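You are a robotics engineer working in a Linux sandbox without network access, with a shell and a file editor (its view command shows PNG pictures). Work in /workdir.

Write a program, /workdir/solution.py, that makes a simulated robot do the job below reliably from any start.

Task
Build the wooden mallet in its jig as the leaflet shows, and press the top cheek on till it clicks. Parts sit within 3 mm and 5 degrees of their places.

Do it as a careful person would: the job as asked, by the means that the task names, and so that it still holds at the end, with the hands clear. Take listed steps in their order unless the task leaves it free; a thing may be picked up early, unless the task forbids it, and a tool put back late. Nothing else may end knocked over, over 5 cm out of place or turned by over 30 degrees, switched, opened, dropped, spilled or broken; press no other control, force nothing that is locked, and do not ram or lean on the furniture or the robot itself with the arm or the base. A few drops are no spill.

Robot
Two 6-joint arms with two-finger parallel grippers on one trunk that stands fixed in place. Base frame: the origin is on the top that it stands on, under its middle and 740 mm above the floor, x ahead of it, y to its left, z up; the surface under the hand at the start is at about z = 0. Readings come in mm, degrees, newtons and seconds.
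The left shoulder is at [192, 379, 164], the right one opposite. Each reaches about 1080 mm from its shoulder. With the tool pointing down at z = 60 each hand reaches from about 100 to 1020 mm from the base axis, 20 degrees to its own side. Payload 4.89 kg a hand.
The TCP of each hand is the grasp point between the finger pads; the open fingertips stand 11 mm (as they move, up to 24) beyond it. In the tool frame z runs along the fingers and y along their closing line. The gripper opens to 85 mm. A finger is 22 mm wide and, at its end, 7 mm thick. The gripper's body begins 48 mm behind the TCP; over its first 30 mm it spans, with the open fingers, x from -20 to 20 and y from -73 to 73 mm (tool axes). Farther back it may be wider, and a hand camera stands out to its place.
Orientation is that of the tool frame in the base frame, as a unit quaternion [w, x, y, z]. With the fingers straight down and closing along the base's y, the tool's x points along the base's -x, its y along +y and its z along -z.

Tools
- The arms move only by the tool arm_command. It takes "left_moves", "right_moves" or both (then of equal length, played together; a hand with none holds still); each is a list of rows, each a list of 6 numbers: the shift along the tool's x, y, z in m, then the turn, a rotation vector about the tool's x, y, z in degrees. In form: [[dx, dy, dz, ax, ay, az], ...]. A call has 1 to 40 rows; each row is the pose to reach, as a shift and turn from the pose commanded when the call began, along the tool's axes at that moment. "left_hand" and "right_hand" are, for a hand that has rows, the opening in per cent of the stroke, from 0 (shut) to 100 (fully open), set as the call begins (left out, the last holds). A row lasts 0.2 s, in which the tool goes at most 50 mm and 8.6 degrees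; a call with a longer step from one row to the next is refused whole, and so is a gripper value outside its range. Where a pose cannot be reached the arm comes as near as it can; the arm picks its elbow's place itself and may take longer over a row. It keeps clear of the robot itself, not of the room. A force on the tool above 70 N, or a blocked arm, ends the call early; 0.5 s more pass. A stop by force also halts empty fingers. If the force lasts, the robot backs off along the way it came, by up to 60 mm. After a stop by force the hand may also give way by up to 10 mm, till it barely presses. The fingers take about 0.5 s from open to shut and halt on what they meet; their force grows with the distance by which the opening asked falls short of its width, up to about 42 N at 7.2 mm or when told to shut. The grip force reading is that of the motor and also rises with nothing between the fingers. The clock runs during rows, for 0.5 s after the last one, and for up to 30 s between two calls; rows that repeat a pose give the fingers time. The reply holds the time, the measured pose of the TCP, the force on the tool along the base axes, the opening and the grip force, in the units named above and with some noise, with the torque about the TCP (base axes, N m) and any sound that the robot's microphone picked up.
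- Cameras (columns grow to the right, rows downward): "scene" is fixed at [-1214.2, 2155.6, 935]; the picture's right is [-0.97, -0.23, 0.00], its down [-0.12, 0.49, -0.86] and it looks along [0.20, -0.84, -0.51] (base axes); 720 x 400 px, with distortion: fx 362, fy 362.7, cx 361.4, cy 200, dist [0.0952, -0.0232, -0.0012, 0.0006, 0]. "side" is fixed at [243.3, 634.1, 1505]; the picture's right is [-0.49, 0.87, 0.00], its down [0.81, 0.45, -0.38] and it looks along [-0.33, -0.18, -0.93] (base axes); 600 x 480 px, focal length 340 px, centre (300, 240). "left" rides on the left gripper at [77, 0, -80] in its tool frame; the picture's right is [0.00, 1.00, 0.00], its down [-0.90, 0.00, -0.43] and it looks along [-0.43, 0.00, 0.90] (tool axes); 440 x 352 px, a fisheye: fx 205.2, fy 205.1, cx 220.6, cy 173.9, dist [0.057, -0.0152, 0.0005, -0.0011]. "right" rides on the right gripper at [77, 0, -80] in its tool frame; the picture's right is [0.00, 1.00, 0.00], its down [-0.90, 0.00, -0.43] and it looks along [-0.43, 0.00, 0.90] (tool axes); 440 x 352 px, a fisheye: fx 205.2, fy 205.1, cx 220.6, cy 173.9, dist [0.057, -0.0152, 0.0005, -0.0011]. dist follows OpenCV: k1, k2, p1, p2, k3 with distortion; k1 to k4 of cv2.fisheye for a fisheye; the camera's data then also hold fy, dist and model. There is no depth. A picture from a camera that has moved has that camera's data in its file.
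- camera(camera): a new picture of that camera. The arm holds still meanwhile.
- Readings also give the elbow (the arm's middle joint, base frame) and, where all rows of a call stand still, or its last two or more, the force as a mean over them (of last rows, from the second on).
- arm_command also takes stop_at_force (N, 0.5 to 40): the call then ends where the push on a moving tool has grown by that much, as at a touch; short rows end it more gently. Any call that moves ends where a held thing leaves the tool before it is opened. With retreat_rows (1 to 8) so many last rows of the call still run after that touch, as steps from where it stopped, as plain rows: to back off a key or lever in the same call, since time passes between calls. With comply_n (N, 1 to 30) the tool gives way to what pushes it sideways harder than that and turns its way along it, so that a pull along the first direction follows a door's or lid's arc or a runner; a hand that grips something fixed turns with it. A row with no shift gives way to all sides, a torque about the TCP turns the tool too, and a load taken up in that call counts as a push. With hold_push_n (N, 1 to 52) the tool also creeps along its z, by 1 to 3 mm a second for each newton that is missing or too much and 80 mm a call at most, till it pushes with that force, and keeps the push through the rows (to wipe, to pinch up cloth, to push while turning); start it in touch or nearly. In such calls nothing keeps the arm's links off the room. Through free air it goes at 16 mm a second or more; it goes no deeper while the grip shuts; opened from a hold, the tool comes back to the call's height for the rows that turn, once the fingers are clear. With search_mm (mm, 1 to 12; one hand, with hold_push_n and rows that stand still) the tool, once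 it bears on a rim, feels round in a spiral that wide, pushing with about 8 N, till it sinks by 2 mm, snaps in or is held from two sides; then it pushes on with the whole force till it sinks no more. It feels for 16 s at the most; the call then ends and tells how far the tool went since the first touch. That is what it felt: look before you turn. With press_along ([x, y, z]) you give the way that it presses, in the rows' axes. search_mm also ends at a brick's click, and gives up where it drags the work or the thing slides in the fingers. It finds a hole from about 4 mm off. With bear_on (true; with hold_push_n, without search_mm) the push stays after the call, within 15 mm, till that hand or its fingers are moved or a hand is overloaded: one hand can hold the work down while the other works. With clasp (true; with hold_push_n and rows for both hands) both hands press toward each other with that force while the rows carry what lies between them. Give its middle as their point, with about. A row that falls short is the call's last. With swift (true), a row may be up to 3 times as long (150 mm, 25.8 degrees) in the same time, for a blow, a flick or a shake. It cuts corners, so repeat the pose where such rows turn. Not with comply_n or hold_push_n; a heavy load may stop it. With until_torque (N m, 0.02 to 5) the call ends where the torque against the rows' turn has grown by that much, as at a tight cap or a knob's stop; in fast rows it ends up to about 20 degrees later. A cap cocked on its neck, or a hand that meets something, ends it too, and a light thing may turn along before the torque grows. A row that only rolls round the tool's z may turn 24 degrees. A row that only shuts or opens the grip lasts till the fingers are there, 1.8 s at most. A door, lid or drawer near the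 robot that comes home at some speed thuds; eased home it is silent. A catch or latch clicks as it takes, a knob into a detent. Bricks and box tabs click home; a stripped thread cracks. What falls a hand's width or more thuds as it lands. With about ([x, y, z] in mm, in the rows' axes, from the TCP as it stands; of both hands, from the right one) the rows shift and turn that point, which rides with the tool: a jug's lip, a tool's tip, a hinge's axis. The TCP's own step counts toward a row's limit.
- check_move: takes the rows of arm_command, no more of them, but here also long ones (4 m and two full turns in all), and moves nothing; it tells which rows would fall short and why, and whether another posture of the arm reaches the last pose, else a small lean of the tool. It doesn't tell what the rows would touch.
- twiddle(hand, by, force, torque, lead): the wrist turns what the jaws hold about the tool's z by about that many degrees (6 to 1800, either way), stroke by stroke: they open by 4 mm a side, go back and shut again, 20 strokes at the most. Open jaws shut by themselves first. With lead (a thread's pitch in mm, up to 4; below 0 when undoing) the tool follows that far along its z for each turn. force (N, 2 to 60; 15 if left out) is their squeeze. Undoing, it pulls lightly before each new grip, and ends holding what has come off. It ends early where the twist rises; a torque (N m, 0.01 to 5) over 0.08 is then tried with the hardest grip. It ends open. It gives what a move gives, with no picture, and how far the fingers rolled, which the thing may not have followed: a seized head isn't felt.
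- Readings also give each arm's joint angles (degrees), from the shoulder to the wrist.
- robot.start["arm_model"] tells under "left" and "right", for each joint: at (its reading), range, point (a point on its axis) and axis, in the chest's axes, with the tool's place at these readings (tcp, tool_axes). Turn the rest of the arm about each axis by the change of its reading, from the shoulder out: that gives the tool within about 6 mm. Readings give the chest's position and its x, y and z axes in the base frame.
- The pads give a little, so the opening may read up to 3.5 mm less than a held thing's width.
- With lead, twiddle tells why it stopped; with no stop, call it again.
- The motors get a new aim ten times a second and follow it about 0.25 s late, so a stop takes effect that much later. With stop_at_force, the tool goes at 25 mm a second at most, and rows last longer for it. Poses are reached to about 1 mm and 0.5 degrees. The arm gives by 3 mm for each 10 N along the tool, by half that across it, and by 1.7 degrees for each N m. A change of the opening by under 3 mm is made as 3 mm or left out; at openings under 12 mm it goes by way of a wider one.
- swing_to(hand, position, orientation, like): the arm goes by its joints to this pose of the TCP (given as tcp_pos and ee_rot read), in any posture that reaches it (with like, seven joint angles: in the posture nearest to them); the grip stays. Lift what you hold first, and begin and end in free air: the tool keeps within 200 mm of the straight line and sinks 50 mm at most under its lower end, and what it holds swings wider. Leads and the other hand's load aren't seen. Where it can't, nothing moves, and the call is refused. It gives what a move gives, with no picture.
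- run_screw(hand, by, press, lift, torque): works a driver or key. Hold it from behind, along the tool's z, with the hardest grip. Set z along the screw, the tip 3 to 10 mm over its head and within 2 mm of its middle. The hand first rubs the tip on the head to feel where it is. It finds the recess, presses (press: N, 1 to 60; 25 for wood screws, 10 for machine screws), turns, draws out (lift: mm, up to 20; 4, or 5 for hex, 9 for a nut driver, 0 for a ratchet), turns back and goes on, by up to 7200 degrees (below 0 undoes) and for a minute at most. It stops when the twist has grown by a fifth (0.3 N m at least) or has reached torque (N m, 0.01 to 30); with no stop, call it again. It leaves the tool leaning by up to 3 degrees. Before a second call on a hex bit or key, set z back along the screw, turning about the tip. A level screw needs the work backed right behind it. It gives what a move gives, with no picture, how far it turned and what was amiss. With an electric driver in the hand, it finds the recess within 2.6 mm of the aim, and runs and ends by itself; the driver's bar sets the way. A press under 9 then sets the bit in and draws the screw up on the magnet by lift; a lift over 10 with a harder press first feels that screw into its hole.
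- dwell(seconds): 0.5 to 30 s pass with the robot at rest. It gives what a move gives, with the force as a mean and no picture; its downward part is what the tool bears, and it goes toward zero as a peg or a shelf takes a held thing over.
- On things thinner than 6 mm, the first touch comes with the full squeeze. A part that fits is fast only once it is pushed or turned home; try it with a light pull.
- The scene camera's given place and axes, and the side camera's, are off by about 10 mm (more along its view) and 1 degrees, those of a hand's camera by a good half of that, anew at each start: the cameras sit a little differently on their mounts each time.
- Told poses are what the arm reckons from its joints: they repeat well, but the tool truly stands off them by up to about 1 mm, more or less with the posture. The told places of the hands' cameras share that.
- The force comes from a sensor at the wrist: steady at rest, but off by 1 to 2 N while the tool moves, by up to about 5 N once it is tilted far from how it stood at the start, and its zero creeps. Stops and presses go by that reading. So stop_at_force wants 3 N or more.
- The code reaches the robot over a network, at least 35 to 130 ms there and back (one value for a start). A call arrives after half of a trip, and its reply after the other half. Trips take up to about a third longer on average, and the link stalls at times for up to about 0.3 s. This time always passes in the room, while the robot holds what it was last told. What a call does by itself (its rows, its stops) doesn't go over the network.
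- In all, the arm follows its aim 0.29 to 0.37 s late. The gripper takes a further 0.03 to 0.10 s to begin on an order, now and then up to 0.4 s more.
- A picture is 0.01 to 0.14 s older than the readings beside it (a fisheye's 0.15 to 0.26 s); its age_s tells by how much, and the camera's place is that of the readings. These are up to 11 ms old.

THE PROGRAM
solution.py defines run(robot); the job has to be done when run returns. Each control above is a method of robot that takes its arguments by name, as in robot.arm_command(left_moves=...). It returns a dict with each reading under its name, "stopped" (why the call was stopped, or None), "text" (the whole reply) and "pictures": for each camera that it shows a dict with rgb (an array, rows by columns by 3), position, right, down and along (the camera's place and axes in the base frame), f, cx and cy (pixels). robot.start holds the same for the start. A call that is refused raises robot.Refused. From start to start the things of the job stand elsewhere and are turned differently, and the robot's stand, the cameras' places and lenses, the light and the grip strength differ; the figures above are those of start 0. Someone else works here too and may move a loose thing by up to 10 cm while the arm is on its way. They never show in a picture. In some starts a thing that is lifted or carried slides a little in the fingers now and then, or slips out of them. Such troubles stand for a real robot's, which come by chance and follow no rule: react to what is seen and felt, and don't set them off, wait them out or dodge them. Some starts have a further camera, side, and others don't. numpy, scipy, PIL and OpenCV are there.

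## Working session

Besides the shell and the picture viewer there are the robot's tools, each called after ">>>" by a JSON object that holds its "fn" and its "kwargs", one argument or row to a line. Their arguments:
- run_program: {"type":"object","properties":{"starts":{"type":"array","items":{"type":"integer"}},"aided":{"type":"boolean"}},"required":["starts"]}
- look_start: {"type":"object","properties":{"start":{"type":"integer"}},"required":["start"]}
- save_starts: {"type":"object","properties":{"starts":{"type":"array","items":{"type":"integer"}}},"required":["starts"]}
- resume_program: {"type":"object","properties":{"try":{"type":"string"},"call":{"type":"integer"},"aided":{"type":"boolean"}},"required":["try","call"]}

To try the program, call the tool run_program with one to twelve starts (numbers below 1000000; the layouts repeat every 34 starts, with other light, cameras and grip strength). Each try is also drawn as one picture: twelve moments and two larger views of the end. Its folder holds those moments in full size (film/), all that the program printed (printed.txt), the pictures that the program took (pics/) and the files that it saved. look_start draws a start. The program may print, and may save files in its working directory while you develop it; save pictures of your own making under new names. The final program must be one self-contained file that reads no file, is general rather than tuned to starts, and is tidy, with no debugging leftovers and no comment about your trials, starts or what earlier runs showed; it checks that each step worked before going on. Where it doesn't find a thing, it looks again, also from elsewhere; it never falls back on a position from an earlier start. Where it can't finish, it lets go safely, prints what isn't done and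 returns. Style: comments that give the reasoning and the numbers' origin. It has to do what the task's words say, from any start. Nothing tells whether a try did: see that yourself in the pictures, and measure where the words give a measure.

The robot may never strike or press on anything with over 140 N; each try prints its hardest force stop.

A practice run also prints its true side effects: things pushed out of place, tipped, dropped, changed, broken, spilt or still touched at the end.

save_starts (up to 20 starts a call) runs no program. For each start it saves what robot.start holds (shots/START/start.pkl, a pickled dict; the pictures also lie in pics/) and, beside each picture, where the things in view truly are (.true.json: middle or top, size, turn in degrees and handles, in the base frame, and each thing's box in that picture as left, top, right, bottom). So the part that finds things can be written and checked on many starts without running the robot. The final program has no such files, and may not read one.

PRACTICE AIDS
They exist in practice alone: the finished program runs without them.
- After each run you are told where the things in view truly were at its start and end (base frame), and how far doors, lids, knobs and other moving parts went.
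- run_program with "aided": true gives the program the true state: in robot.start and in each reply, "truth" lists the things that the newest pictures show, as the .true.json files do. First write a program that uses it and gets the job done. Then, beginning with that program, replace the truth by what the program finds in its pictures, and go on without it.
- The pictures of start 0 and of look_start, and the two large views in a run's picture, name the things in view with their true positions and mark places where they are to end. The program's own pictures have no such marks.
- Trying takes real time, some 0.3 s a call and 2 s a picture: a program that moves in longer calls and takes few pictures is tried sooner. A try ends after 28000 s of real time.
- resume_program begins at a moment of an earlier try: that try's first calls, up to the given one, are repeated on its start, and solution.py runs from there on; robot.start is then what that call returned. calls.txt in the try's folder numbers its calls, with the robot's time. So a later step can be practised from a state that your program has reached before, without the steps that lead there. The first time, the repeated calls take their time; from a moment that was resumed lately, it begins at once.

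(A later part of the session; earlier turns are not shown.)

```bash
cd /workdir && ls -la src && wc -l src/*.py && cat mk.sh && cat src/a_head.py src/b_kin.py
```

```text
total 116
drwxr-xr-x 2 agent agent  4096 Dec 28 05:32 .
drwxr-xr-x 8 agent agent  4096 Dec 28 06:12 ..
-rw-r--r-- 1 agent agent  1393 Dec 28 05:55 a_head.py
-rw-r--r-- 1 agent agent  5513 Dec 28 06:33 b_kin.py
-rw-r--r-- 1 agent agent  9672 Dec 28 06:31 c_shapes.py
-rw-r--r-- 1 agent agent 23063 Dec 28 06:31 d_vision.py
-rw-r--r-- 1 agent agent  9966 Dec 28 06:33 e_bench.py
-rw-r--r-- 1 agent agent  6757 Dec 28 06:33 f_grips.py
-rw-r--r-- 1 agent agent  3491 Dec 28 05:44 g_arm.py
-rw-r--r-- 1 agent agent 25135 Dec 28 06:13 h_build.py
-rw-r--r-- 1 agent agent  1636 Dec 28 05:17 t_survey.py
-rw-r--r-- 1 agent agent  1573 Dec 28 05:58 z_dev.py
   55 src/a_head.py
  102 src/b_kin.py
  192 src/c_shapes.py
  412 src/d_vision.py
  195 src/e_bench.py
  125 src/f_grips.py
   76 src/g_arm.py
  499 src/h_build.py
   31 src/t_survey.py
   31 src/z_dev.py
 1718 total
#!/bin/bash
# mk.sh -> development build; mk.sh final -> without the development lines
cd /workdir
if [ "$1" = final ]; then cat src/[a-s]_*.py | grep -v '# DEV$' > solution.py; else cat src/[a-s]_*.py src/z_dev.py > solution.py; fi
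python3 -m py_compile solution.py && wc -l solution.py
"""Builds the wooden mallet in its jig."""
import itertools

import cv2
import numpy as np
from scipy.ndimage import gaussian_filter1d
from scipy.sparse.csgraph import dijkstra
from scipy.spatial.transform import Rotation

UP = np.array([0.0, 0.0, 1.0])


class Setback(Exception):
    """A step has gone wrong, but may be tried again after a fresh look."""


class Failure(Exception):
    """The job cannot be finished."""


def unit(v):
    return v / np.maximum(np.linalg.norm(v, axis=-1, keepdims=True), 1e-9)


def wrap(degrees, period=360.0):
    return (degrees + period / 2) % period - period / 2


def frame(x=0.0, y=0.0, z=0.0, yaw=0.0):
    """A level 4 x 4 frame."""
    return nudge([x, y, z, 0.0, 0.0, yaw])


def nudge(step):
    """The frame that a shift (mm) and a rotation vector (degrees) lead to."""
    result = np.eye(4)
    result[:3, :3] = cv2.Rodrigues(np.radians(np.asarray(step[3:], float)))[0]
    result[:3, 3] = step[:3]
    return result


def apply(transform, points):
    return np.asarray(points, float) @ transform[:3, :3].T + transform[:3, 3]


def heading(transform):
    """The turn of a frame about the vertical, read from its y axis."""
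    return np.degrees(np.arctan2(-transform[0, 1], transform[1, 1]))


def lean(transform):
    """How far a frame's z axis is off the vertical."""
    return np.degrees(np.arccos(np.clip(transform[2, 2], -1, 1)))


# ---------------------------------------------------------------------------
# The arms
#
# A tool pose is (x, y, z, yaw, tilt).  The closing line always stays level, as
# the parts' gripped faces are upright.  With a tilt the wrist leans towards
# the direction `yaw`, and the camera, on the other side, rises.

# Link sizes in mm, from robot.start["arm_model"]; the arms are mirror images.
ARM_BASE = {"left": np.array([60.0, 420.0, 164.0]), "right": np.array([60.0, -420.0, 164.0])}
UPPER_ARM, FOREARM, WRIST_ASIDE, WRIST_AHEAD, WRIST_TO_TCP = 425.0, 392.0, 134.0, 100.0, 242.0
MAST = (np.zeros(3), np.array([0.0, 0.0, 1200.0]), 45.0)  # the post between the arms
MARGIN = 40.0  # the gap between these links' capsules from which on check_move has no objection


def tool_frames(poses):
    poses = np.asarray(poses, float)
    yaw, tilt = np.radians(poses[..., 3]), np.radians(poses[..., 4:5])
    ahead = np.stack([np.cos(yaw), np.sin(yaw), 0 * yaw], -1)
    result = np.zeros(poses.shape[:-1] + (4, 4))
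    result[..., :3, 0] = np.sin(tilt) * UP - np.cos(tilt) * ahead
    result[..., :3, 1] = np.cross(UP, ahead)
    result[..., :3, 2] = -np.cos(tilt) * UP - np.sin(tilt) * ahead
    result[..., :3, 3] = poses[..., :3]
    result[..., 3, 3] = 1
    return result


def tool_pose(transform):
    """The pose nearest to a tool frame."""
    return np.r_[transform[:3, 3], heading(transform), np.degrees(np.arctan2(transform[2, 0], -transform[2, 2]))]


def fingertip(width):
    """How far the fingertips stand beyond the TCP, as felt on the bench."""
    return np.interp(width, [17, 29, 42, 58, 68, 85], [24.4, 23.9, 22.4, 20.0, 17.0, 11.1])


def distance(points, capsule):
    """The least distance, over the points' first axis, to the skin of a capsule (end, end, radius)."""
    start, end, radius = capsule
    axis = end - start
    along = np.clip(((points - start) * axis).sum(-1) / (axis * axis).sum(-1), 0, 1)
    return np.linalg.norm(points - start - along[..., None] * axis, axis=-1).min(0, initial=1000) - radius


def gap(capsule, other):
    return distance(np.linspace(capsule[0], capsule[1], 9), other) - capsule[2]


class Posture:
    """Elbow-up inverse kinematics of one arm for many tool poses, with capsules round its links."""

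    def __init__(self, side, poses):
        self.tools = tool_frames(np.atleast_2d(poses))
        tcp, across, closing, along = (self.tools[:, :3, k] for k in (3, 0, 1, 2))
        hand = 1.0 if side == "right" else -1.0
        base = ARM_BASE[side]
        wrist3 = tcp - WRIST_TO_TCP * along
        out = wrist3 - base
        radius = np.hypot(out[:, 0], out[:, 1])
        bearing = np.arctan2(out[:, 1], out[:, 0]) - hand * np.arcsin(np.minimum(WRIST_ASIDE / radius, 1))
        ahead = np.stack([np.cos(bearing), np.sin(bearing), 0 * bearing], -1)
        aside = hand * np.cross(UP, ahead)
        link = hand * unit(np.cross(along, aside))
        wrist2 = wrist3 - WRIST_AHEAD * link
        wrist1 = wrist2 - 127 * aside
        forward, rise = ((wrist1 - base) * ahead).sum(-1), wrist1[:, 2] - base[2]
        cosine = (forward ** 2 + rise ** 2 - UPPER_ARM ** 2 - FOREARM ** 2) / (2 * UPPER_ARM * FOREARM)
        bend = np.arccos(np.clip(cosine, -1, 1))
        lift = np.arctan2(forward, rise) - np.arctan2(FOREARM * np.sin(bend), UPPER_ARM + FOREARM * np.cos(bend))
        upper = np.sin(lift)[:, None] * ahead + np.cos(lift)[:, None] * UP
        elbow = base + 7 * aside + UPPER_ARM * upper
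        roll = np.degrees(np.arctan2((np.cross(-link, across) * along).sum(-1), -(link * across).sum(-1)))
        self.bearing = wrap(np.degrees(bearing))
        # The joints' ranges less a few degrees; a nearly straight elbow is left out too.
        self.reachable = ((radius > WRIST_ASIDE + 20) & (abs(self.bearing) < 166) & (abs(roll) < 168)
                          & (bend > np.radians(20)) & (bend < np.radians(161)) & (lift > np.radians(-90)))
        centre = np.broadcast_to(base, tcp.shape)
        self.trunk = [(centre - 164 * UP, centre + 20 * UP, 60),
                      (base + 38 * aside, base + 158 * aside, 60),
                      (base + 138 * aside, base + 138 * aside + 400 * upper, 50)]
        self.forearm = [(elbow + 20 * aside, elbow + 140 * aside, 55), (elbow, wrist1, 38)]
        self.wrist = [(wrist1 - 20 * aside, wrist1 + 120 * aside, 40),
                      (wrist2 - 10 * link, wrist2 + 110 * link, 40),
                      (wrist3 - 20 * along, wrist3 + 100 * along, 40)]
        self.hand = [(tcp - 142 * along, tcp - 52 * along, 22),
                     (tcp - 65 * along - 40 * closing, tcp - 65 * along + 40 * closing, 22),
                     (tcp + 77 * across - 100 * along, tcp + 47 * across - 105 * along, 2)]
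        self.links = self.trunk + self.forearm + self.wrist + self.hand

    def clearance(self, others, load):
        """How far each pose keeps from the robot itself; negative where it is out of reach.

        The robot knows nothing of the load (points in the tool frame), for which 22 mm count as the full margin.
        """
        gaps = [gap(a, b) for a in self.wrist + self.hand for b in self.trunk]
        gaps += [gap(a, b) - 10 for a in self.links[1:] for b in others]
        gaps += [distance(self.place(load).swapaxes(0, 1), b) + MARGIN - 22 for b in self.trunk]
        return np.where(self.reachable, np.min(gaps, 0), -100)

    def place(self, points):
        return points @ self.tools[:, :3, :3].transpose(0, 2, 1) + self.tools[:, None, :3, 3]
```

```bash
cd /workdir && cat src/c_shapes.py
```

```text
# ---------------------------------------------------------------------------
# The parts and the jig
#
# Sizes in mm, measured in calibrated close views.  Each frame has its origin
# on the underside and, once the part is built in, the jig's axes: x along the
# mallet's head, y from the handle towards the head.

THICK = 19.0  # every part is cut from the same board
BOARD_TOP = 12.0
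PEGS = [(x, y) for x in (-45.0, 45.0) for y in (-14.0, 14.0)]
PEG_RADIUS, PEG_TOP = 4.0, 49.0

# Weights of red, green and blue under which a surface is brighter than its surroundings.
REDDISH = (1.3, -0.8, 0.0)
RED_ON_GREEN = (1.2, -1.2, 0.0)
PALE = (0.4, 0.3, 0.1)
DARK = (-0.6, -0.2, 0.0)


def rectangle(x0, x1, y0, y1):
    x0, x1, y0, y1 = min(x0, x1), max(x0, x1), min(y0, y1), max(y0, y1)
    return [(x0, y0), (x1, y0), (x1, y1), (x0, y1)]


class Slab:
    """An upright convex prism; its corners run anticlockwise."""

    def __init__(self, corners, low, high, tint=PALE, creased=True):
        self.corners, self.low, self.high = np.array(corners, float), low, high
        self.tint, self.creased = tint, creased
        along = unit(np.roll(self.corners, -1, 0) - self.corners)
        self.sides = np.c_[along[:, 1], -along[:, 0], np.zeros(len(along))]
        self.normals = np.vstack([self.sides, UP, -UP])
        self.offsets = np.r_[(self.sides[:, :2] * self.corners).sum(1), high, -low]

    def depth(self, points):
        """How far inside the points lie; negative outside."""
        return (self.offsets - points @ self.normals.T).min(-1)

    def hides(self, points, eye, grow):
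        """Whether the sight lines from the points to the eye cross the slab, grown by so much."""
        room = self.offsets + grow - points @ self.normals.T
        rate = (eye - points) @ self.normals.T
        crossing = room / np.where(abs(rate) < 1e-9, 1e-9, rate)
        enter = np.where(rate <= -1e-9, crossing, 0).max(-1)
        leave = np.where(rate > -1e-9, crossing, 1).min(-1)
        return enter < leave


class Shape:
    """Slabs, round holes (x, y, z) in their faces, and pegs, with sample points along their edges."""

    def __init__(self, slabs, holes=(), pegs=(), spacing=3.0):
        self.slabs, self.holes, self.pegs = slabs, np.reshape(holes, (-1, 3)), pegs
        self.top = slabs[0].high
        rows = []
        for slab in slabs:
            for start, end, side in zip(slab.corners, np.roll(slab.corners, -1, 0), slab.sides):
                length = np.linalg.norm(end - start)
                count = max(1, int(length / spacing))
                for share in (1.5 + (np.arange(count) + 0.5) / count * (length - 3)) / length:
                    point = np.r_[start + share * (end - start), slab.high]
                    if all(other.depth(point + 0.5 * side - 0.5 * UP) < 0 for other in slabs):
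                        rows.append([*point, *side, *slab.tint, slab.high - slab.low, slab.creased])
        rows = np.array(rows)
        self.rim, self.outward, self.tint = rows[:, :3], rows[:, 3:6], rows[:, 6:9]
        self.wall, self.creased = rows[:, 9], rows[:, 10] > 0
        corners = cv2.convexHull(np.vstack([slab.corners for slab in slabs]).astype(np.float32))[:, 0]
        self.corners = np.c_[corners, np.zeros(len(corners))]
        self.middle = (self.corners.min(0) + self.corners.max(0) + self.top * UP) / 2
        turn = np.linspace(0, 2 * np.pi, 16, endpoint=False)
        self.ring = np.c_[np.cos(turn), np.sin(turn), 0 * turn]
        self.posts = [Slab(np.add(peg, PEG_RADIUS * self.ring[::2, :2]), THICK, PEG_TOP) for peg in pegs]
        self.solids = slabs + self.posts

    def edges(self, eye, focal, fine, upended):
        """The edges that face the eye: (points, tangents, outward directions, tints, weights).

        Outlines are always there; the creases between face and side are added for fine work.
        """
        rows = []

        def add(points, outward, tint, weight=1.0, tangents=None):
            tangents = np.cross(UP, outward) if tangents is None else tangents
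            rows.append([*np.broadcast_arrays(points, tangents, outward, tint), np.full(len(points), weight)])

        near, far = self.rim, self.rim - self.wall[:, None] * UP
        if eye[2] < self.top / 2:
            near, far = far, near
        sight = eye - near
        # How wide the side face looks, in pixels.  A narrow one blurs its two edges together.
        wide = focal * self.wall * (sight * self.outward).sum(1) / (sight * sight).sum(1)
        hidden, plain = wide < 0.6, wide > (3.0 if fine else 0.6)
        add(near[hidden], self.outward[hidden], self.tint[hidden])
        # An edge that rests on something lies in its own shadow, and counts less.
        add(far[plain], self.outward[plain], self.tint[plain], 0.35 if fine and not upended else 1)
        for corner in self.corners if upended else ():
            add(corner + np.arange(2, THICK, 3)[:, None] * UP, unit(corner), PALE, tangents=UP)
        if fine:
            for creases, weight in ((plain & self.creased, 1.0), (~plain & ~hidden & self.creased, 0.3)):
                add(near[creases], self.outward[creases], PALE, weight * (0.5 if upended else 1))
            for hole in self.holes:
                if hole[2] == near[0, 2] and abs(unit(eye - hole)[2]) > 0.4:
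                    add(hole + PEG_RADIUS * self.ring, self.ring, DARK)
            for peg in self.pegs:
                foot = np.r_[peg, 0.0]
                towards = unit((eye - foot) * [1, 1, 0])
                grazing = PEG_RADIUS / max(np.hypot(*(eye - foot)[:2]), PEG_RADIUS)
                tip = self.ring[self.ring @ towards < grazing]  # the rim under the 1 mm chamfer
                add(foot + (PEG_TOP - 1) * UP + 0.97 * PEG_RADIUS * tip, tip, PALE)
                for sign in (-1, 1) if grazing < 0.5 else ():
                    side = grazing * towards + sign * np.sqrt(1 - grazing ** 2) * np.cross(UP, towards)
                    heights = np.arange(THICK + 6, PEG_TOP - 2, 3.0)[:, None]
                    add(foot + PEG_RADIUS * side + heights * UP, side, PALE, tangents=UP)
        return [np.concatenate(column) for column in zip(*rows)]

    def skeleton(self):
        """A few points on each of a part's twelve edges, from its middle, and the normals of the faces that meet there."""
        rows = [(corner + THICK / 2 * UP, np.sign(corner) * [1, 0, 0], np.sign(corner) * [0, 1, 0]) for corner in self.corners]
        for way in np.unique(np.rint(self.outward), axis=0):
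            along = np.flatnonzero(self.outward @ way > 0.9)
            count = 2 + min(len(along) // 12, 3)
            for index in along[((np.arange(count) + 0.5) / count * len(along)).astype(int)]:
                rows += [(self.rim[index], UP, self.outward[index]), (self.rim[index] - THICK * UP, -UP, self.outward[index])]
        spots, faces, sides = np.array(rows).transpose(1, 0, 2)
        return spots - self.middle, faces, sides


def core_block(sign):
    """The block for the end of the head at sign * x.  Its inner face slopes by 5 degrees."""
    corners = [(sign * x, y) for x, y in [(-31.8, -29), (20, -29), (20, 29), (-26.7, 29)]]
    return Shape([Slab(corners[::sign], 0, THICK, REDDISH)], holes=[(0, y, z) for y in (-14, 14) for z in (0, THICK)])


def handle_shape():
    """A dovetail at the head's end (+y), a waist, and a grip with a hanging hole."""
    half_widths = [(-150, 16.9), (-80, 16.2), (45, 12.8), (86, 12.8), (150, 18.2)]
    slabs = [Slab([(-w0, y0), (w0, y0), (w1, y1), (-w1, y1)], 0, THICK, (0.9, -0.1, 0.0))
             for (y0, w0), (y1, w1) in zip(half_widths, half_widths[1:])]
    return Shape(slabs, holes=[(0, -135, 0), (0, -135, THICK)], spacing=5.0)


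def jig_shape():
    """The board, the four corner stops round the head, and the saddle for the handle."""
    slabs = [Slab(rectangle(-82, 82, -275, 54), 0, BOARD_TOP, RED_ON_GREEN, creased=False)]
    for sx in (-1, 1):
        for sy in (-1, 1):
            slabs.append(Slab(rectangle(sx * 65.6, sx * 77.5, sy * 14, sy * 41.5), BOARD_TOP, 19.6, creased=False))
            slabs.append(Slab(rectangle(sx * 42, sx * 65.6, sy * 29.6, sy * 41.5), BOARD_TOP, 19.6, creased=False))
        slabs.append(Slab(rectangle(sx * 18.5, sx * 32, -245, -215), BOARD_TOP, 38.6, creased=False))
    slabs.append(Slab(rectangle(-18.5, 18.5, -245, -215), BOARD_TOP, BOARD_TOP + THICK, creased=False))
    return Shape(slabs, spacing=5.0)


CHEEK = Slab(rectangle(-65, 65, -29, 29), 0, THICK, REDDISH)
SHAPES = {
    "jig": jig_shape(),
    "pegged cheek": Shape([CHEEK], pegs=PEGS),
    "far block": core_block(1),
    "near block": core_block(-1),
    "handle": handle_shape(),
    "top cheek": Shape([CHEEK], holes=[(x, y, 0) for x, y in PEGS]),
}


class Body:
    """A part or the jig, with its frame in the base frame."""

    def __init__(self, name, pose):
        self.name, self.shape, self.pose = name, SHAPES[name], pose

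    @property
    def place(self):
        return self.pose[:3, 3]

    @property
    def centre(self):
        return apply(self.pose, self.shape.middle)

    @property
    def upended(self):
        """Whether it stands on an edge, more or less, rather than lies on a face."""
        return 50 < lean(self.pose) < 130

    def twins(self):
        """The part turned about its middle in the ways that leave its outline almost the same."""
        spins = (0, 90, 180, 270) if "block" in self.name else (0, 180)
        middle = frame(*self.shape.middle)
        return [Body(self.name, self.pose @ middle @ nudge([0, 0, 0, 0, flip, 0]) @ frame(yaw=spin) @ np.linalg.inv(middle))
                for flip in (0, 180) for spin in spins]
```

```bash
cd /workdir && cat src/d_vision.py
```

```text
# ---------------------------------------------------------------------------
# Seeing

def gripper_slabs(width):
    """Boxes round the pads, their links and the gripper's body, in the tool frame."""
    tip, half = fingertip(width), width / 2
    slabs = [Slab(rectangle(-38, 38, -45, 45), -150, -70)]
    for sign in (-1, 1):
        slabs.append(Slab(rectangle(-11, 11, sign * half, sign * (half + 9)), tip - 38, tip))
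        slabs.append(Slab(rectangle(-15, 15, sign * (half + 2), sign * (half + 32)), tip - 62, tip - 30))
        slabs.append(Slab(rectangle(-20, 20, 0, sign * 73), -90, min(tip - 55, -40)))
    return slabs


class Camera:
    """A hand camera.  `mount` takes its told frame to its true one."""

    def __init__(self):
        self.mount = np.eye(4)
        self.calibrated = False


class Picture:
    """A fisheye picture, and what the robot itself hides in it."""

    def __init__(self, data, camera, tool, width, links):
        self.rgb = data["rgb"].astype(np.float32)
        self.focal = np.array([data["f"], data.get("fy", data["f"])])
        self.centre = np.array([data["cx"], data["cy"]])
        self.distortion = np.asarray(data["dist"], float)
        self.camera, self.tool, self.links = camera, tool, links
        self.gripper = gripper_slabs(width)
        left, _, right = np.linalg.svd(np.c_[data["right"], data["down"], data["along"]])
        self.told = np.eye(4)
        self.told[:3, :3], self.told[:3, 3] = left @ right, data["position"]

    @property
    def pose(self):
        return self.told @ self.camera.mount

    def lens(self, points):
        """Pixels of points in the camera's frame."""
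        radius = np.maximum(np.hypot(points[..., 0], points[..., 1]), 1e-9)
        angle = np.minimum(np.arctan2(radius, points[..., 2]), 1.4)
        bent = angle * np.polyval(np.r_[self.distortion[::-1], 1], angle ** 2)
        return self.centre + self.focal * points[..., :2] * (bent / radius)[..., None]

    def project(self, points):
        return self.lens(apply(np.linalg.inv(self.pose), points))

    def inside(self, pixels, border=4):
        """Within the frame and the lens's bright circle (1.08 focal lengths)."""
        size = np.array(self.rgb.shape[1::-1])
        return ((pixels > border).all(-1) & (pixels < size - 1 - border).all(-1)
                & (np.linalg.norm((pixels - self.centre) / self.focal, axis=-1) < 1.08))

    def sample(self, pixels, image=None):
        grid = pixels.reshape(-1, pixels.shape[-2], 2).astype(np.float32)
        values = cv2.remap(self.rgb if image is None else image, grid[..., 0], grid[..., 1], cv2.INTER_LINEAR)
        return values.reshape(pixels.shape[:-1] + values.shape[2:])

    def shows(self, points, body=None, others=()):
        """Which points (base frame) are in plain view."""
        eye = self.pose[:3, 3]
        seen = self.inside(self.project(points))
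        blockers = [(self.tool, self.gripper, 1.5)]
        blockers += [(other.pose, other.shape.solids, 1.0) for other in others if other is not body]
        if body is not None:
            blockers.append((body.pose, body.shape.solids, -0.4))
        for pose, slabs, grow in blockers:
            back = np.linalg.inv(pose)
            local, local_eye = apply(back, points), apply(back, eye)
            for slab in slabs:
                seen &= ~slab.hides(local, local_eye, grow)
        sight = points - eye
        for start, end, radius in self.links:
            for centre in np.linspace(start, end, 2 + int(np.linalg.norm(end - start) / radius)):
                share = np.clip(sight @ (centre - eye) / (sight * sight).sum(-1), 0, 1)
                seen &= np.linalg.norm(eye + share[..., None] * sight - centre, axis=-1) > radius + 5
        return seen

    def mat(self):
        """Which pixels show the bench's green mat.

        Greenness is about 0.2 there and under 0.06 on grey or white, whatever the colour cast.
        """
        rgb = cv2.GaussianBlur(self.rgb, (0, 0), 1.2)
        greenness = np.log(rgb + 8) @ [-0.5, 1, -0.5]
        green = (greenness > 0.08) & (rgb[..., 1] > 25)
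        green &= greenness > 0.55 * np.median(np.r_[greenness[green], 0.2])
        return cv2.morphologyEx(green.astype(np.uint8), cv2.MORPH_OPEN, np.ones((3, 3), np.uint8))


class Match:
    """Where a picture shows a body's edges, each sought within `reach` pixels of its expected place."""

    FAINT = 2.5  # grey levels per pixel; the grain of wood and camera stays under this

    def __init__(self, picture, body, others, reach, fine):
        self.picture, self.body = picture, body
        to_camera = np.linalg.inv(picture.pose) @ body.pose
        edges = body.shape.edges(np.linalg.inv(to_camera)[:3, 3], picture.focal[0], fine, body.upended)
        seen = picture.shows(apply(body.pose, edges[0]), body, others)
        self.points, tangents, outward, tints, self.weights = (column[seen] for column in edges)
        self.count = len(self.points)
        if not self.count:
            return
        pixels = picture.lens(apply(to_camera, self.points))
        along = unit(picture.lens(apply(to_camera, self.points + 0.1 * tangents)) - pixels)
        self.across = along[:, ::-1] * [1, -1]
        self.across *= np.sign(((picture.lens(apply(to_camera, self.points + 0.1 * outward)) - pixels)
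                                * self.across).sum(1, keepdims=True))
        steps = np.arange(-reach - 2.5, reach + 2.51, 0.5)
        line = pixels[:, None] + steps[:, None] * self.across[:, None]
        profile = np.mean([picture.sample(line + shift * along[:, None]) for shift in (-1.5, -0.5, 0.5, 1.5)], 0)
        change = -2 * gaussian_filter1d(profile, 1.5, axis=1, order=1)[:, 4:-4]
        if body.place[2] < BOARD_TOP / 2 and lean(body.pose) < 10:
            fall = (change * tints[:, None]).sum(-1)
        else:  # off the mat, the background may be lighter or darker
            fall = 0.55 * np.linalg.norm(change, axis=-1)
        steps, before, here, after = steps[5:-5], fall[:, :-2], fall[:, 1:-1], fall[:, 2:]
        peaks = np.where((here >= before) & (here > after), here, 0)
        best = (np.sqrt(np.maximum(peaks, 0)) * (1 - 0.4 * (steps / reach) ** 2)).argmax(1)
        before, here, after, self.strength = (a[np.arange(self.count), best] for a in (before, here, after, peaks))
        self.offset = steps[best] + 0.25 * (before - after) / np.minimum(before - 2 * here + after, -1e-6)
        self.found = self.strength > self.FAINT
        self.targets = pixels + np.where(self.found, self.offset, 0)[:, None] * self.across

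    def linearised(self, scale):
        """Misses in pixels, their weights, and their derivatives by the body's frame and the camera's."""
        to_camera = np.linalg.inv(self.picture.pose) @ self.body.pose
        seen_at = apply(to_camera, self.points)
        pixels = self.picture.lens(seen_at)
        miss = ((pixels - self.targets) * self.across).sum(1)
        slope = np.stack([((self.picture.lens(seen_at + 0.01 * axis) - pixels) * self.across).sum(1)
                          for axis in np.eye(3)], 1) / 0.01
        local = slope @ to_camera[:3, :3]
        weight = self.weights * self.found * np.minimum(self.strength / 12, 1) / (1 + (miss / scale) ** 2) ** 2
        return (miss, weight, np.c_[local, np.radians(np.cross(self.points, local))],
                -np.c_[slope, np.radians(np.cross(seen_at, slope))])


# How far a body may be off its first guess: shifts in mm and turns in degrees, in its own frame.
LYING = np.array([20, 20, 0.01, 0.01, 0.01, 15])
TUMBLED = np.array([20, 20, 10, 15, 15, 15])
MOUNT_PLAY = np.array([6, 6, 12, 0.7, 0.7, 0.7])


def difference(before, after):
    """The nudge that leads from one frame to another."""
    step = np.linalg.inv(before) @ after
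    return np.r_[step[:3, 3], Rotation.from_matrix(step[:3, :3]).as_rotvec(degrees=True)]


def fit(bodies, pictures, reaches=(4, 3, 2, 1.5), play=LYING, others=(), camera=None):
    """Moves the bodies, and the camera's mount if it is given, till their edges meet the pictures'."""
    guesses = [body.pose for body in bodies] + [np.eye(4)]
    stiffness = 1 / np.r_[np.tile(play, len(bodies)), MOUNT_PLAY] ** 2
    for reach in reaches:
        matches = [(index, Match(picture, body, [*bodies, *others], reach, fine=reach <= 3))
                   for index, body in enumerate(bodies) for picture in pictures]
        for scale in (reach, 0.7 * reach, 0.5 * reach):
            poses = [body.pose for body in bodies] + [camera.mount if camera else np.eye(4)]
            normal = np.diag(stiffness)
            pull = stiffness * np.concatenate([difference(*pair) for pair in zip(guesses, poses)])
            for index, match in matches:
                if match.count:
                    miss, weight, by_body, by_mount = match.linearised(scale)
                    rows = np.zeros((match.count, len(stiffness)))
                    rows[:, 6 * index:6 * index + 6] = by_body
                    rows[:, -6:] = by_mount * (match.picture.camera is camera)
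                    normal += rows.T @ (weight[:, None] * rows)
                    pull += rows.T @ (weight * miss)
            steps = -np.linalg.solve(normal, pull).reshape(-1, 6)
            for body, step in zip(bodies, steps):
                body.pose = body.pose @ nudge(step)
            if camera:
                camera.mount = camera.mount @ nudge(steps[-1])


def support(body, pictures, others=()):
    """The share of the body's visible edges that the pictures show where they belong; near views count most."""
    hits = total = 0.0
    for picture in pictures:
        match = Match(picture, body, others, 2, fine=True)
        if match.count:
            weight = np.linalg.norm(picture.pose[:3, 3] - body.place) ** -2
            hits += weight * match.weights @ (match.found * np.exp(-0.5 * (match.offset / 0.8) ** 2))
            total += weight * max(match.weights.sum(), 0.3 * len(body.shape.rim))
    return hits / total if total else 0.0


def anchor(picture, jig, others):
    """Takes the arm's own error, up to 1 mm, out of a picture's place, so that it agrees with others about the jig."""
    seen = Body("jig", jig.pose)
    fit([seen], [picture], (3, 2, 1.5), np.array([0.5, 0.5, 0.3, 0.05, 0.05, 0.1]), others)
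    picture.told = jig.pose @ np.linalg.inv(seen.pose) @ picture.told
    return picture


def slid_pose(body, pinch, picture, others):
    """(support, pose) of a part that is held at its point `pinch`.

    Between the pads it can slide, mostly downwards and by some 6 mm at a time, and pitch.  A close fit
    catches about half of that, so it is started from a grid of such slides.
    """
    across = np.rint(picture.tool[:3, 1] @ body.pose[:3, :3])
    along = unit(np.cross(across, body.pose[2, :3]))
    down = np.cross(across, along)
    play = np.r_[3.5 - 2.5 * abs(across), 0.4 + 3.6 * abs(across)]
    trials = []
    for shifts, pitches in (((0, -3.5, 3.5), (0, -7, 7)), ((0, -5, 5), (-14, 14, -21, 21, -28, 28))):
        for shift, drop, pitch in itertools.product(shifts, (0, 5, 10), pitches):
            slide = nudge(np.r_[pinch + shift * along + drop * down, pitch * across]) @ frame(*-pinch)
            trial = Body(body.name, body.pose @ slide)
            fit([trial], [picture], (3, 2, 1.5), play, others)
            # Of two that fit alike, the smaller slide is the likelier.
            change = difference(body.pose, trial.pose)
            trials.append((support(trial, [picture], others) - 0.004 * np.linalg.norm(change), trial.pose))
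        best = max(trials, key=lambda trial: trial[0])
        if best[0] > 0.65:
            break
    return best


def contrast(body, pictures, spots, beside, others):
    """How much brighter the spots are than the points beside them on a face; None if that is not in view."""
    spots, beside = apply(body.pose, spots), apply(body.pose, beside)
    ratios, weights = [], []
    for picture in pictures:
        seen = picture.shows(spots, None, [b for b in others if b is not body]) & picture.shows(beside, body, others)
        seen &= abs(unit(picture.pose[:3, 3] - beside) @ body.pose[:3, 2]) > 0.3
        if seen.any():
            one, other = (picture.sample(picture.project(points[seen])) @ PALE + 3 for points in (spots, beside))
            ratios.append(np.median(np.log(one / other)))
            weights.append(np.linalg.norm(picture.pose[:3, 3] - body.place) ** -4)
    return np.exp(np.average(ratios, weights=weights)) if ratios else None


def likeness(body, pictures, others=()):
    """The edge support, cut down where holes or pegs belie the body's name or the way up that it lies."""
    score, holes = support(body, pictures, others), body.shape.holes
    tests = [(holes, holes + [9, 0, 0], [0.9, 0.7])] if len(holes) else []
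    if "cheek" in body.name:
        tips, feet = np.c_[PEGS, [PEG_TOP - 2] * 4], np.c_[PEGS, [THICK] * 4]
        tests.append((tips, feet * [0.5, 1, 1], [1.2, 1.5] if body.shape.pegs else [1.5, 1.2]))
        if not body.shape.pegs:
            tests.append((feet, feet + [9, 0, 0], [0.55, 0.75]))
    for spots, beside, (wrong, right) in tests:
        ratio = contrast(body, pictures, spots, beside, others)
        if ratio is not None:
            score *= np.interp((ratio - wrong) / (right - wrong), [0, 1], [0.4, 1])
    return score


class TopView:
    """The pictures laid together on the level plane at height z."""

    def __init__(self, pictures, z, area, cell):
        (x0, x1), (y0, y1) = area
        self.z, self.cell, self.origin = z, cell, np.array([x0, y0])
        grid = np.stack(np.meshgrid(np.arange(x0, x1, cell), np.arange(y0, y1, cell), [z], indexing="ij"), -1)[:, :, 0]
        self.eyes = [picture.pose[:3, 3] for picture in pictures]
        self.layers, mat = [], 0
        for picture in pictures:
            seen = picture.shows(grid[::3, ::3].reshape(-1, 3)).reshape(grid[::3, ::3].shape[:2])
            seen = cv2.erode(np.kron(seen, np.ones((3, 3))), np.ones((3, 3)))[:len(grid), :grid.shape[1]]
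            weight = seen * (100 / np.linalg.norm(grid - picture.pose[:3, 3], axis=-1)) ** 4
            pixels = picture.project(grid)
            self.layers.append((cv2.GaussianBlur(picture.sample(pixels), (0, 0), 1.0), weight))
            mat = mat + weight * picture.sample(pixels, picture.mat())
        self.weight = sum(weight for _, weight in self.layers) + 1e-12
        # A thing's middle lies in a patch that is not mat, and not far from that patch's edge.
        self.depth = cell * cv2.distanceTransform(np.uint8(mat < 0.5 * self.weight), cv2.DIST_L2, 3)

    def candidates(self, name, count, turn_step=5.0, taken=()):
        """Bodies at the places where the outline of the shape's top fits best, away from the taken ones."""
        shape, bins = SHAPES[name], 24
        level = shape.rim[:, 2] == shape.top
        stride = max(1, level.sum() // 40)
        rim, outward = shape.rim[level][::stride], shape.outward[level][::stride]
        falls = np.zeros((bins,) + self.weight.shape, np.float32)
        for rgb, weight in self.layers:
            by_x, by_y = np.gradient(rgb @ np.float32(shape.slabs[0].tint))
            for k in range(bins // 2):
                angle = 2 * np.pi * k / bins
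                fall = -(np.cos(angle) * by_x + np.sin(angle) * by_y)
                square = (fall ** 2 / (np.hypot(by_x, by_y) + 1) / (abs(fall) + 5)) * weight / self.weight
                falls[k] += square * (fall > 0)
                falls[k + bins // 2] += square * (fall < 0)
        middle = shape.middle * [1, 1, 0]
        pad = int(np.abs(rim - middle).max() * 1.5 / self.cell) + 2
        falls = np.pad(falls, ((0, 0), (pad, pad), (pad, pad)))
        cells = np.argwhere((self.depth > 4) & (self.depth < 110))
        for body in taken:
            local = apply(np.linalg.inv(body.pose), np.c_[self.origin + self.cell * cells, np.zeros(len(cells))])
            cells = cells[np.all([slab.depth(local * [1, 1, 0] + UP) < 0 for slab in body.shape.slabs], 0)]
        flat = (cells[:, 0] + pad) * falls.shape[2] + cells[:, 1] + pad
        turns = np.arange(0, 360, turn_step)
        scores = np.zeros((len(turns), len(cells)), np.float32)
        for row, yaw in zip(scores, turns):
            shifts = np.rint(apply(frame(yaw=yaw), rim - middle) / self.cell).astype(int)
            sides = np.rint((np.degrees(np.arctan2(outward[:, 1], outward[:, 0])) + yaw) * bins / 360).astype(int)
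            for (dx, dy, _), side in zip(shifts, sides % bins):
                row += falls[side].ravel()[flat + dx * falls.shape[2] + dy]
        bodies = []
        while len(bodies) < count and scores.size and scores.max() > 0.15 * len(rim):
            turn, cell = np.unravel_index(scores.argmax(), scores.shape)
            x, y = self.origin + self.cell * cells[cell]
            bodies.append(Body(name, frame(x, y, self.z - shape.top, turns[turn]) @ frame(*-middle)))
            near = np.linalg.norm(cells - cells[cell], axis=1) * self.cell < 0.4 * np.abs(rim - middle).max()
            scores[np.ix_(abs(wrap(turns - turns[turn], 180 if "cheek" in name else 360)) < 40, near)] = 0
        return bodies



    def edge_distances(self, bins):
        """For each picture and each direction, how far every cell is from an edge that runs that way."""
        result = []
        for rgb, weight in self.layers:
            by_x, by_y = np.gradient(rgb, axis=(0, 1))
            across = (by_x + 1j * by_y) ** 2  # the doubled angle leaves out which side is the brighter
            across = across.sum(-1)
            strength = np.sqrt(abs(across)).astype(np.float32)
            edge = (strength > 3) & (strength > 0.8 * cv2.dilate(strength, np.ones((3, 3)))) & (weight > 0)
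            direction = np.angle(across) / (2 * np.pi) * bins
            result.append([self.cell * cv2.distanceTransform(np.uint8(~edge | (abs(wrap(direction - k, bins)) > 1)),
                                                             cv2.DIST_L2, 3) for k in range(bins)])
        return np.array(result)

    def tumbled(self, name, floor, count=5):
        """Bodies for a part that has fallen any way up, by hill climbing from many random poses.

        `floor` gives the height of what is known to lie under some points.
        """
        shape, bins, random = SHAPES[name], 12, np.random.default_rng(0)
        spots, faces, sides = shape.skeleton()
        vectors = np.float32([spots, faces, sides, np.cross(faces, sides)]).reshape(-1, 3)
        distances, limit = self.edge_distances(bins), np.array(self.weight.shape) - 1

        def scores(centres, turns, blur):
            spot, face, side, tangent = np.split(vectors @ np.float32(turns).transpose(0, 2, 1), 4, axis=1)
            spot += np.float32(centres[:, None])
            total = 0
            for eye, distance in zip(np.float32(self.eyes), distances):
                sight = eye - spot
                slant = sight[..., :2] / sight[..., 2:]
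                cells = np.rint((eye[:2] + slant * (self.z - eye[2]) - self.origin) / self.cell).astype(int)
                cells = np.clip(cells, 0, limit)
                run = tangent[..., :2] - tangent[..., 2:] * slant
                way = np.rint((np.arctan2(run[..., 1], run[..., 0]) / np.pi + 0.5) * bins).astype(int) % bins
                # An edge is an outline if one of its faces is in view, and a fainter crease if both are.
                facing = sum(np.einsum("ijk,ijk->ij", normal, sight) > 0 for normal in (face, side))
                weight = np.float32([0, 1, 0.5])[facing] * np.minimum(np.hypot(run[..., 0], run[..., 1]), 1)
                nearness = 1 / (1 + (distance[way, cells[..., 0], cells[..., 1]] / blur) ** 2)
                total += (weight * nearness).sum(1) / weight.sum(1)
            sunk = np.maximum(floor(spot) - spot[..., 2] - 3, 0).mean(1)
            return total / len(self.eyes) - 0.05 * sunk

        # Degrees about each axis that move the outline about as far as a shift by a millimetre.
        step = np.minimum(70 / np.linalg.norm(np.cross(spots[:, None], np.eye(3)), axis=-1).max(0), 4) * [1, 1, 0.7]

        def jiggled(turns, mm):
            noise = random.normal(size=(len(turns), 3)) * step * mm
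            return turns @ Rotation.from_rotvec(noise, degrees=True).as_matrix()

        cells = np.argwhere(self.depth > 4)
        if not len(cells):
            return []
        # The guesses rest on what is under them: on a face, a long edge or an end, give or take a slant.
        stances = [(0, 0), (0, 0), (90, 0)] + ([] if name == "handle" else [(0, 90)])
        batches = []
        for tip, roll in stances * 12:
            rest = Rotation.from_euler("yx", [tip, roll], degrees=True).as_matrix()
            spin = Rotation.from_rotvec(random.uniform(0, 7, (5000, 1)) * UP).as_matrix()
            turns = jiggled(spin @ rest, random.uniform(0, 12, (5000, 1)))
            centres = np.c_[self.origin + self.cell * cells[random.integers(len(cells), size=5000)], np.zeros(5000)]
            placed = centres[:, None] + spots @ turns.transpose(0, 2, 1)
            centres[:, 2] = np.sort(floor(placed) - placed[..., 2], 1)[:, -3] + random.exponential(5, 5000)
            batches.append((centres, turns, scores(centres, turns, 5)))
        centres, turns, merit = (np.concatenate(column) for column in zip(*batches))
        for keep, blur in zip((1200, 800, 500, 400, 300, 200, 150, 100, 100), (5, 4, 4, 3, 3, 2.5, 2, 2, 2)):
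            parents = np.repeat(merit.argsort()[-keep:], 24)
            mm = blur * np.tile(np.linspace(0, 0.8, 24), keep)[:, None]
            centres = centres[parents] + random.normal(size=(len(mm), 3)) * [1, 1, 2] * mm
            turns = jiggled(turns[parents], mm)
            merit = scores(centres, turns, blur)
            best = 24 * np.arange(keep) + merit.reshape(keep, 24).argmax(1)
            centres, turns, merit = centres[best], turns[best], merit[best]
        bodies = []
        for index in (-merit).argsort():
            body = Body(name, frame(*centres[index] - turns[index] @ shape.middle))
            body.pose[:3, :3] = turns[index]
            if all(abs(difference(twin.pose, other.pose)).max() > 10 for twin in body.twins() for other in bodies):
                bodies.append(body)
        return bodies[:count]


def fitted(guess, pictures, play, others, reaches=(3, 3, 2, 1.5), handicap=0.0):
    """The likeness of a guess once it is fitted to the pictures, and the fitted body."""
    body = Body(guess.name, guess.pose)
    fit([body], pictures, reaches, play, others)
    return likeness(body, pictures, others) - handicap, body


def flat_trials(names, pictures, area, others):
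    """(likeness, body) for the places in the area where such parts may lie flat on the mat."""
    if not pictures:
        return []
    top = TopView(pictures, THICK, area, 2)
    return [fitted(guess, pictures, LYING, others, (5, 3, 2, 1.5))
            for name in names for guess in top.candidates(name, 8 if "block" in name else 6, taken=others)]
```

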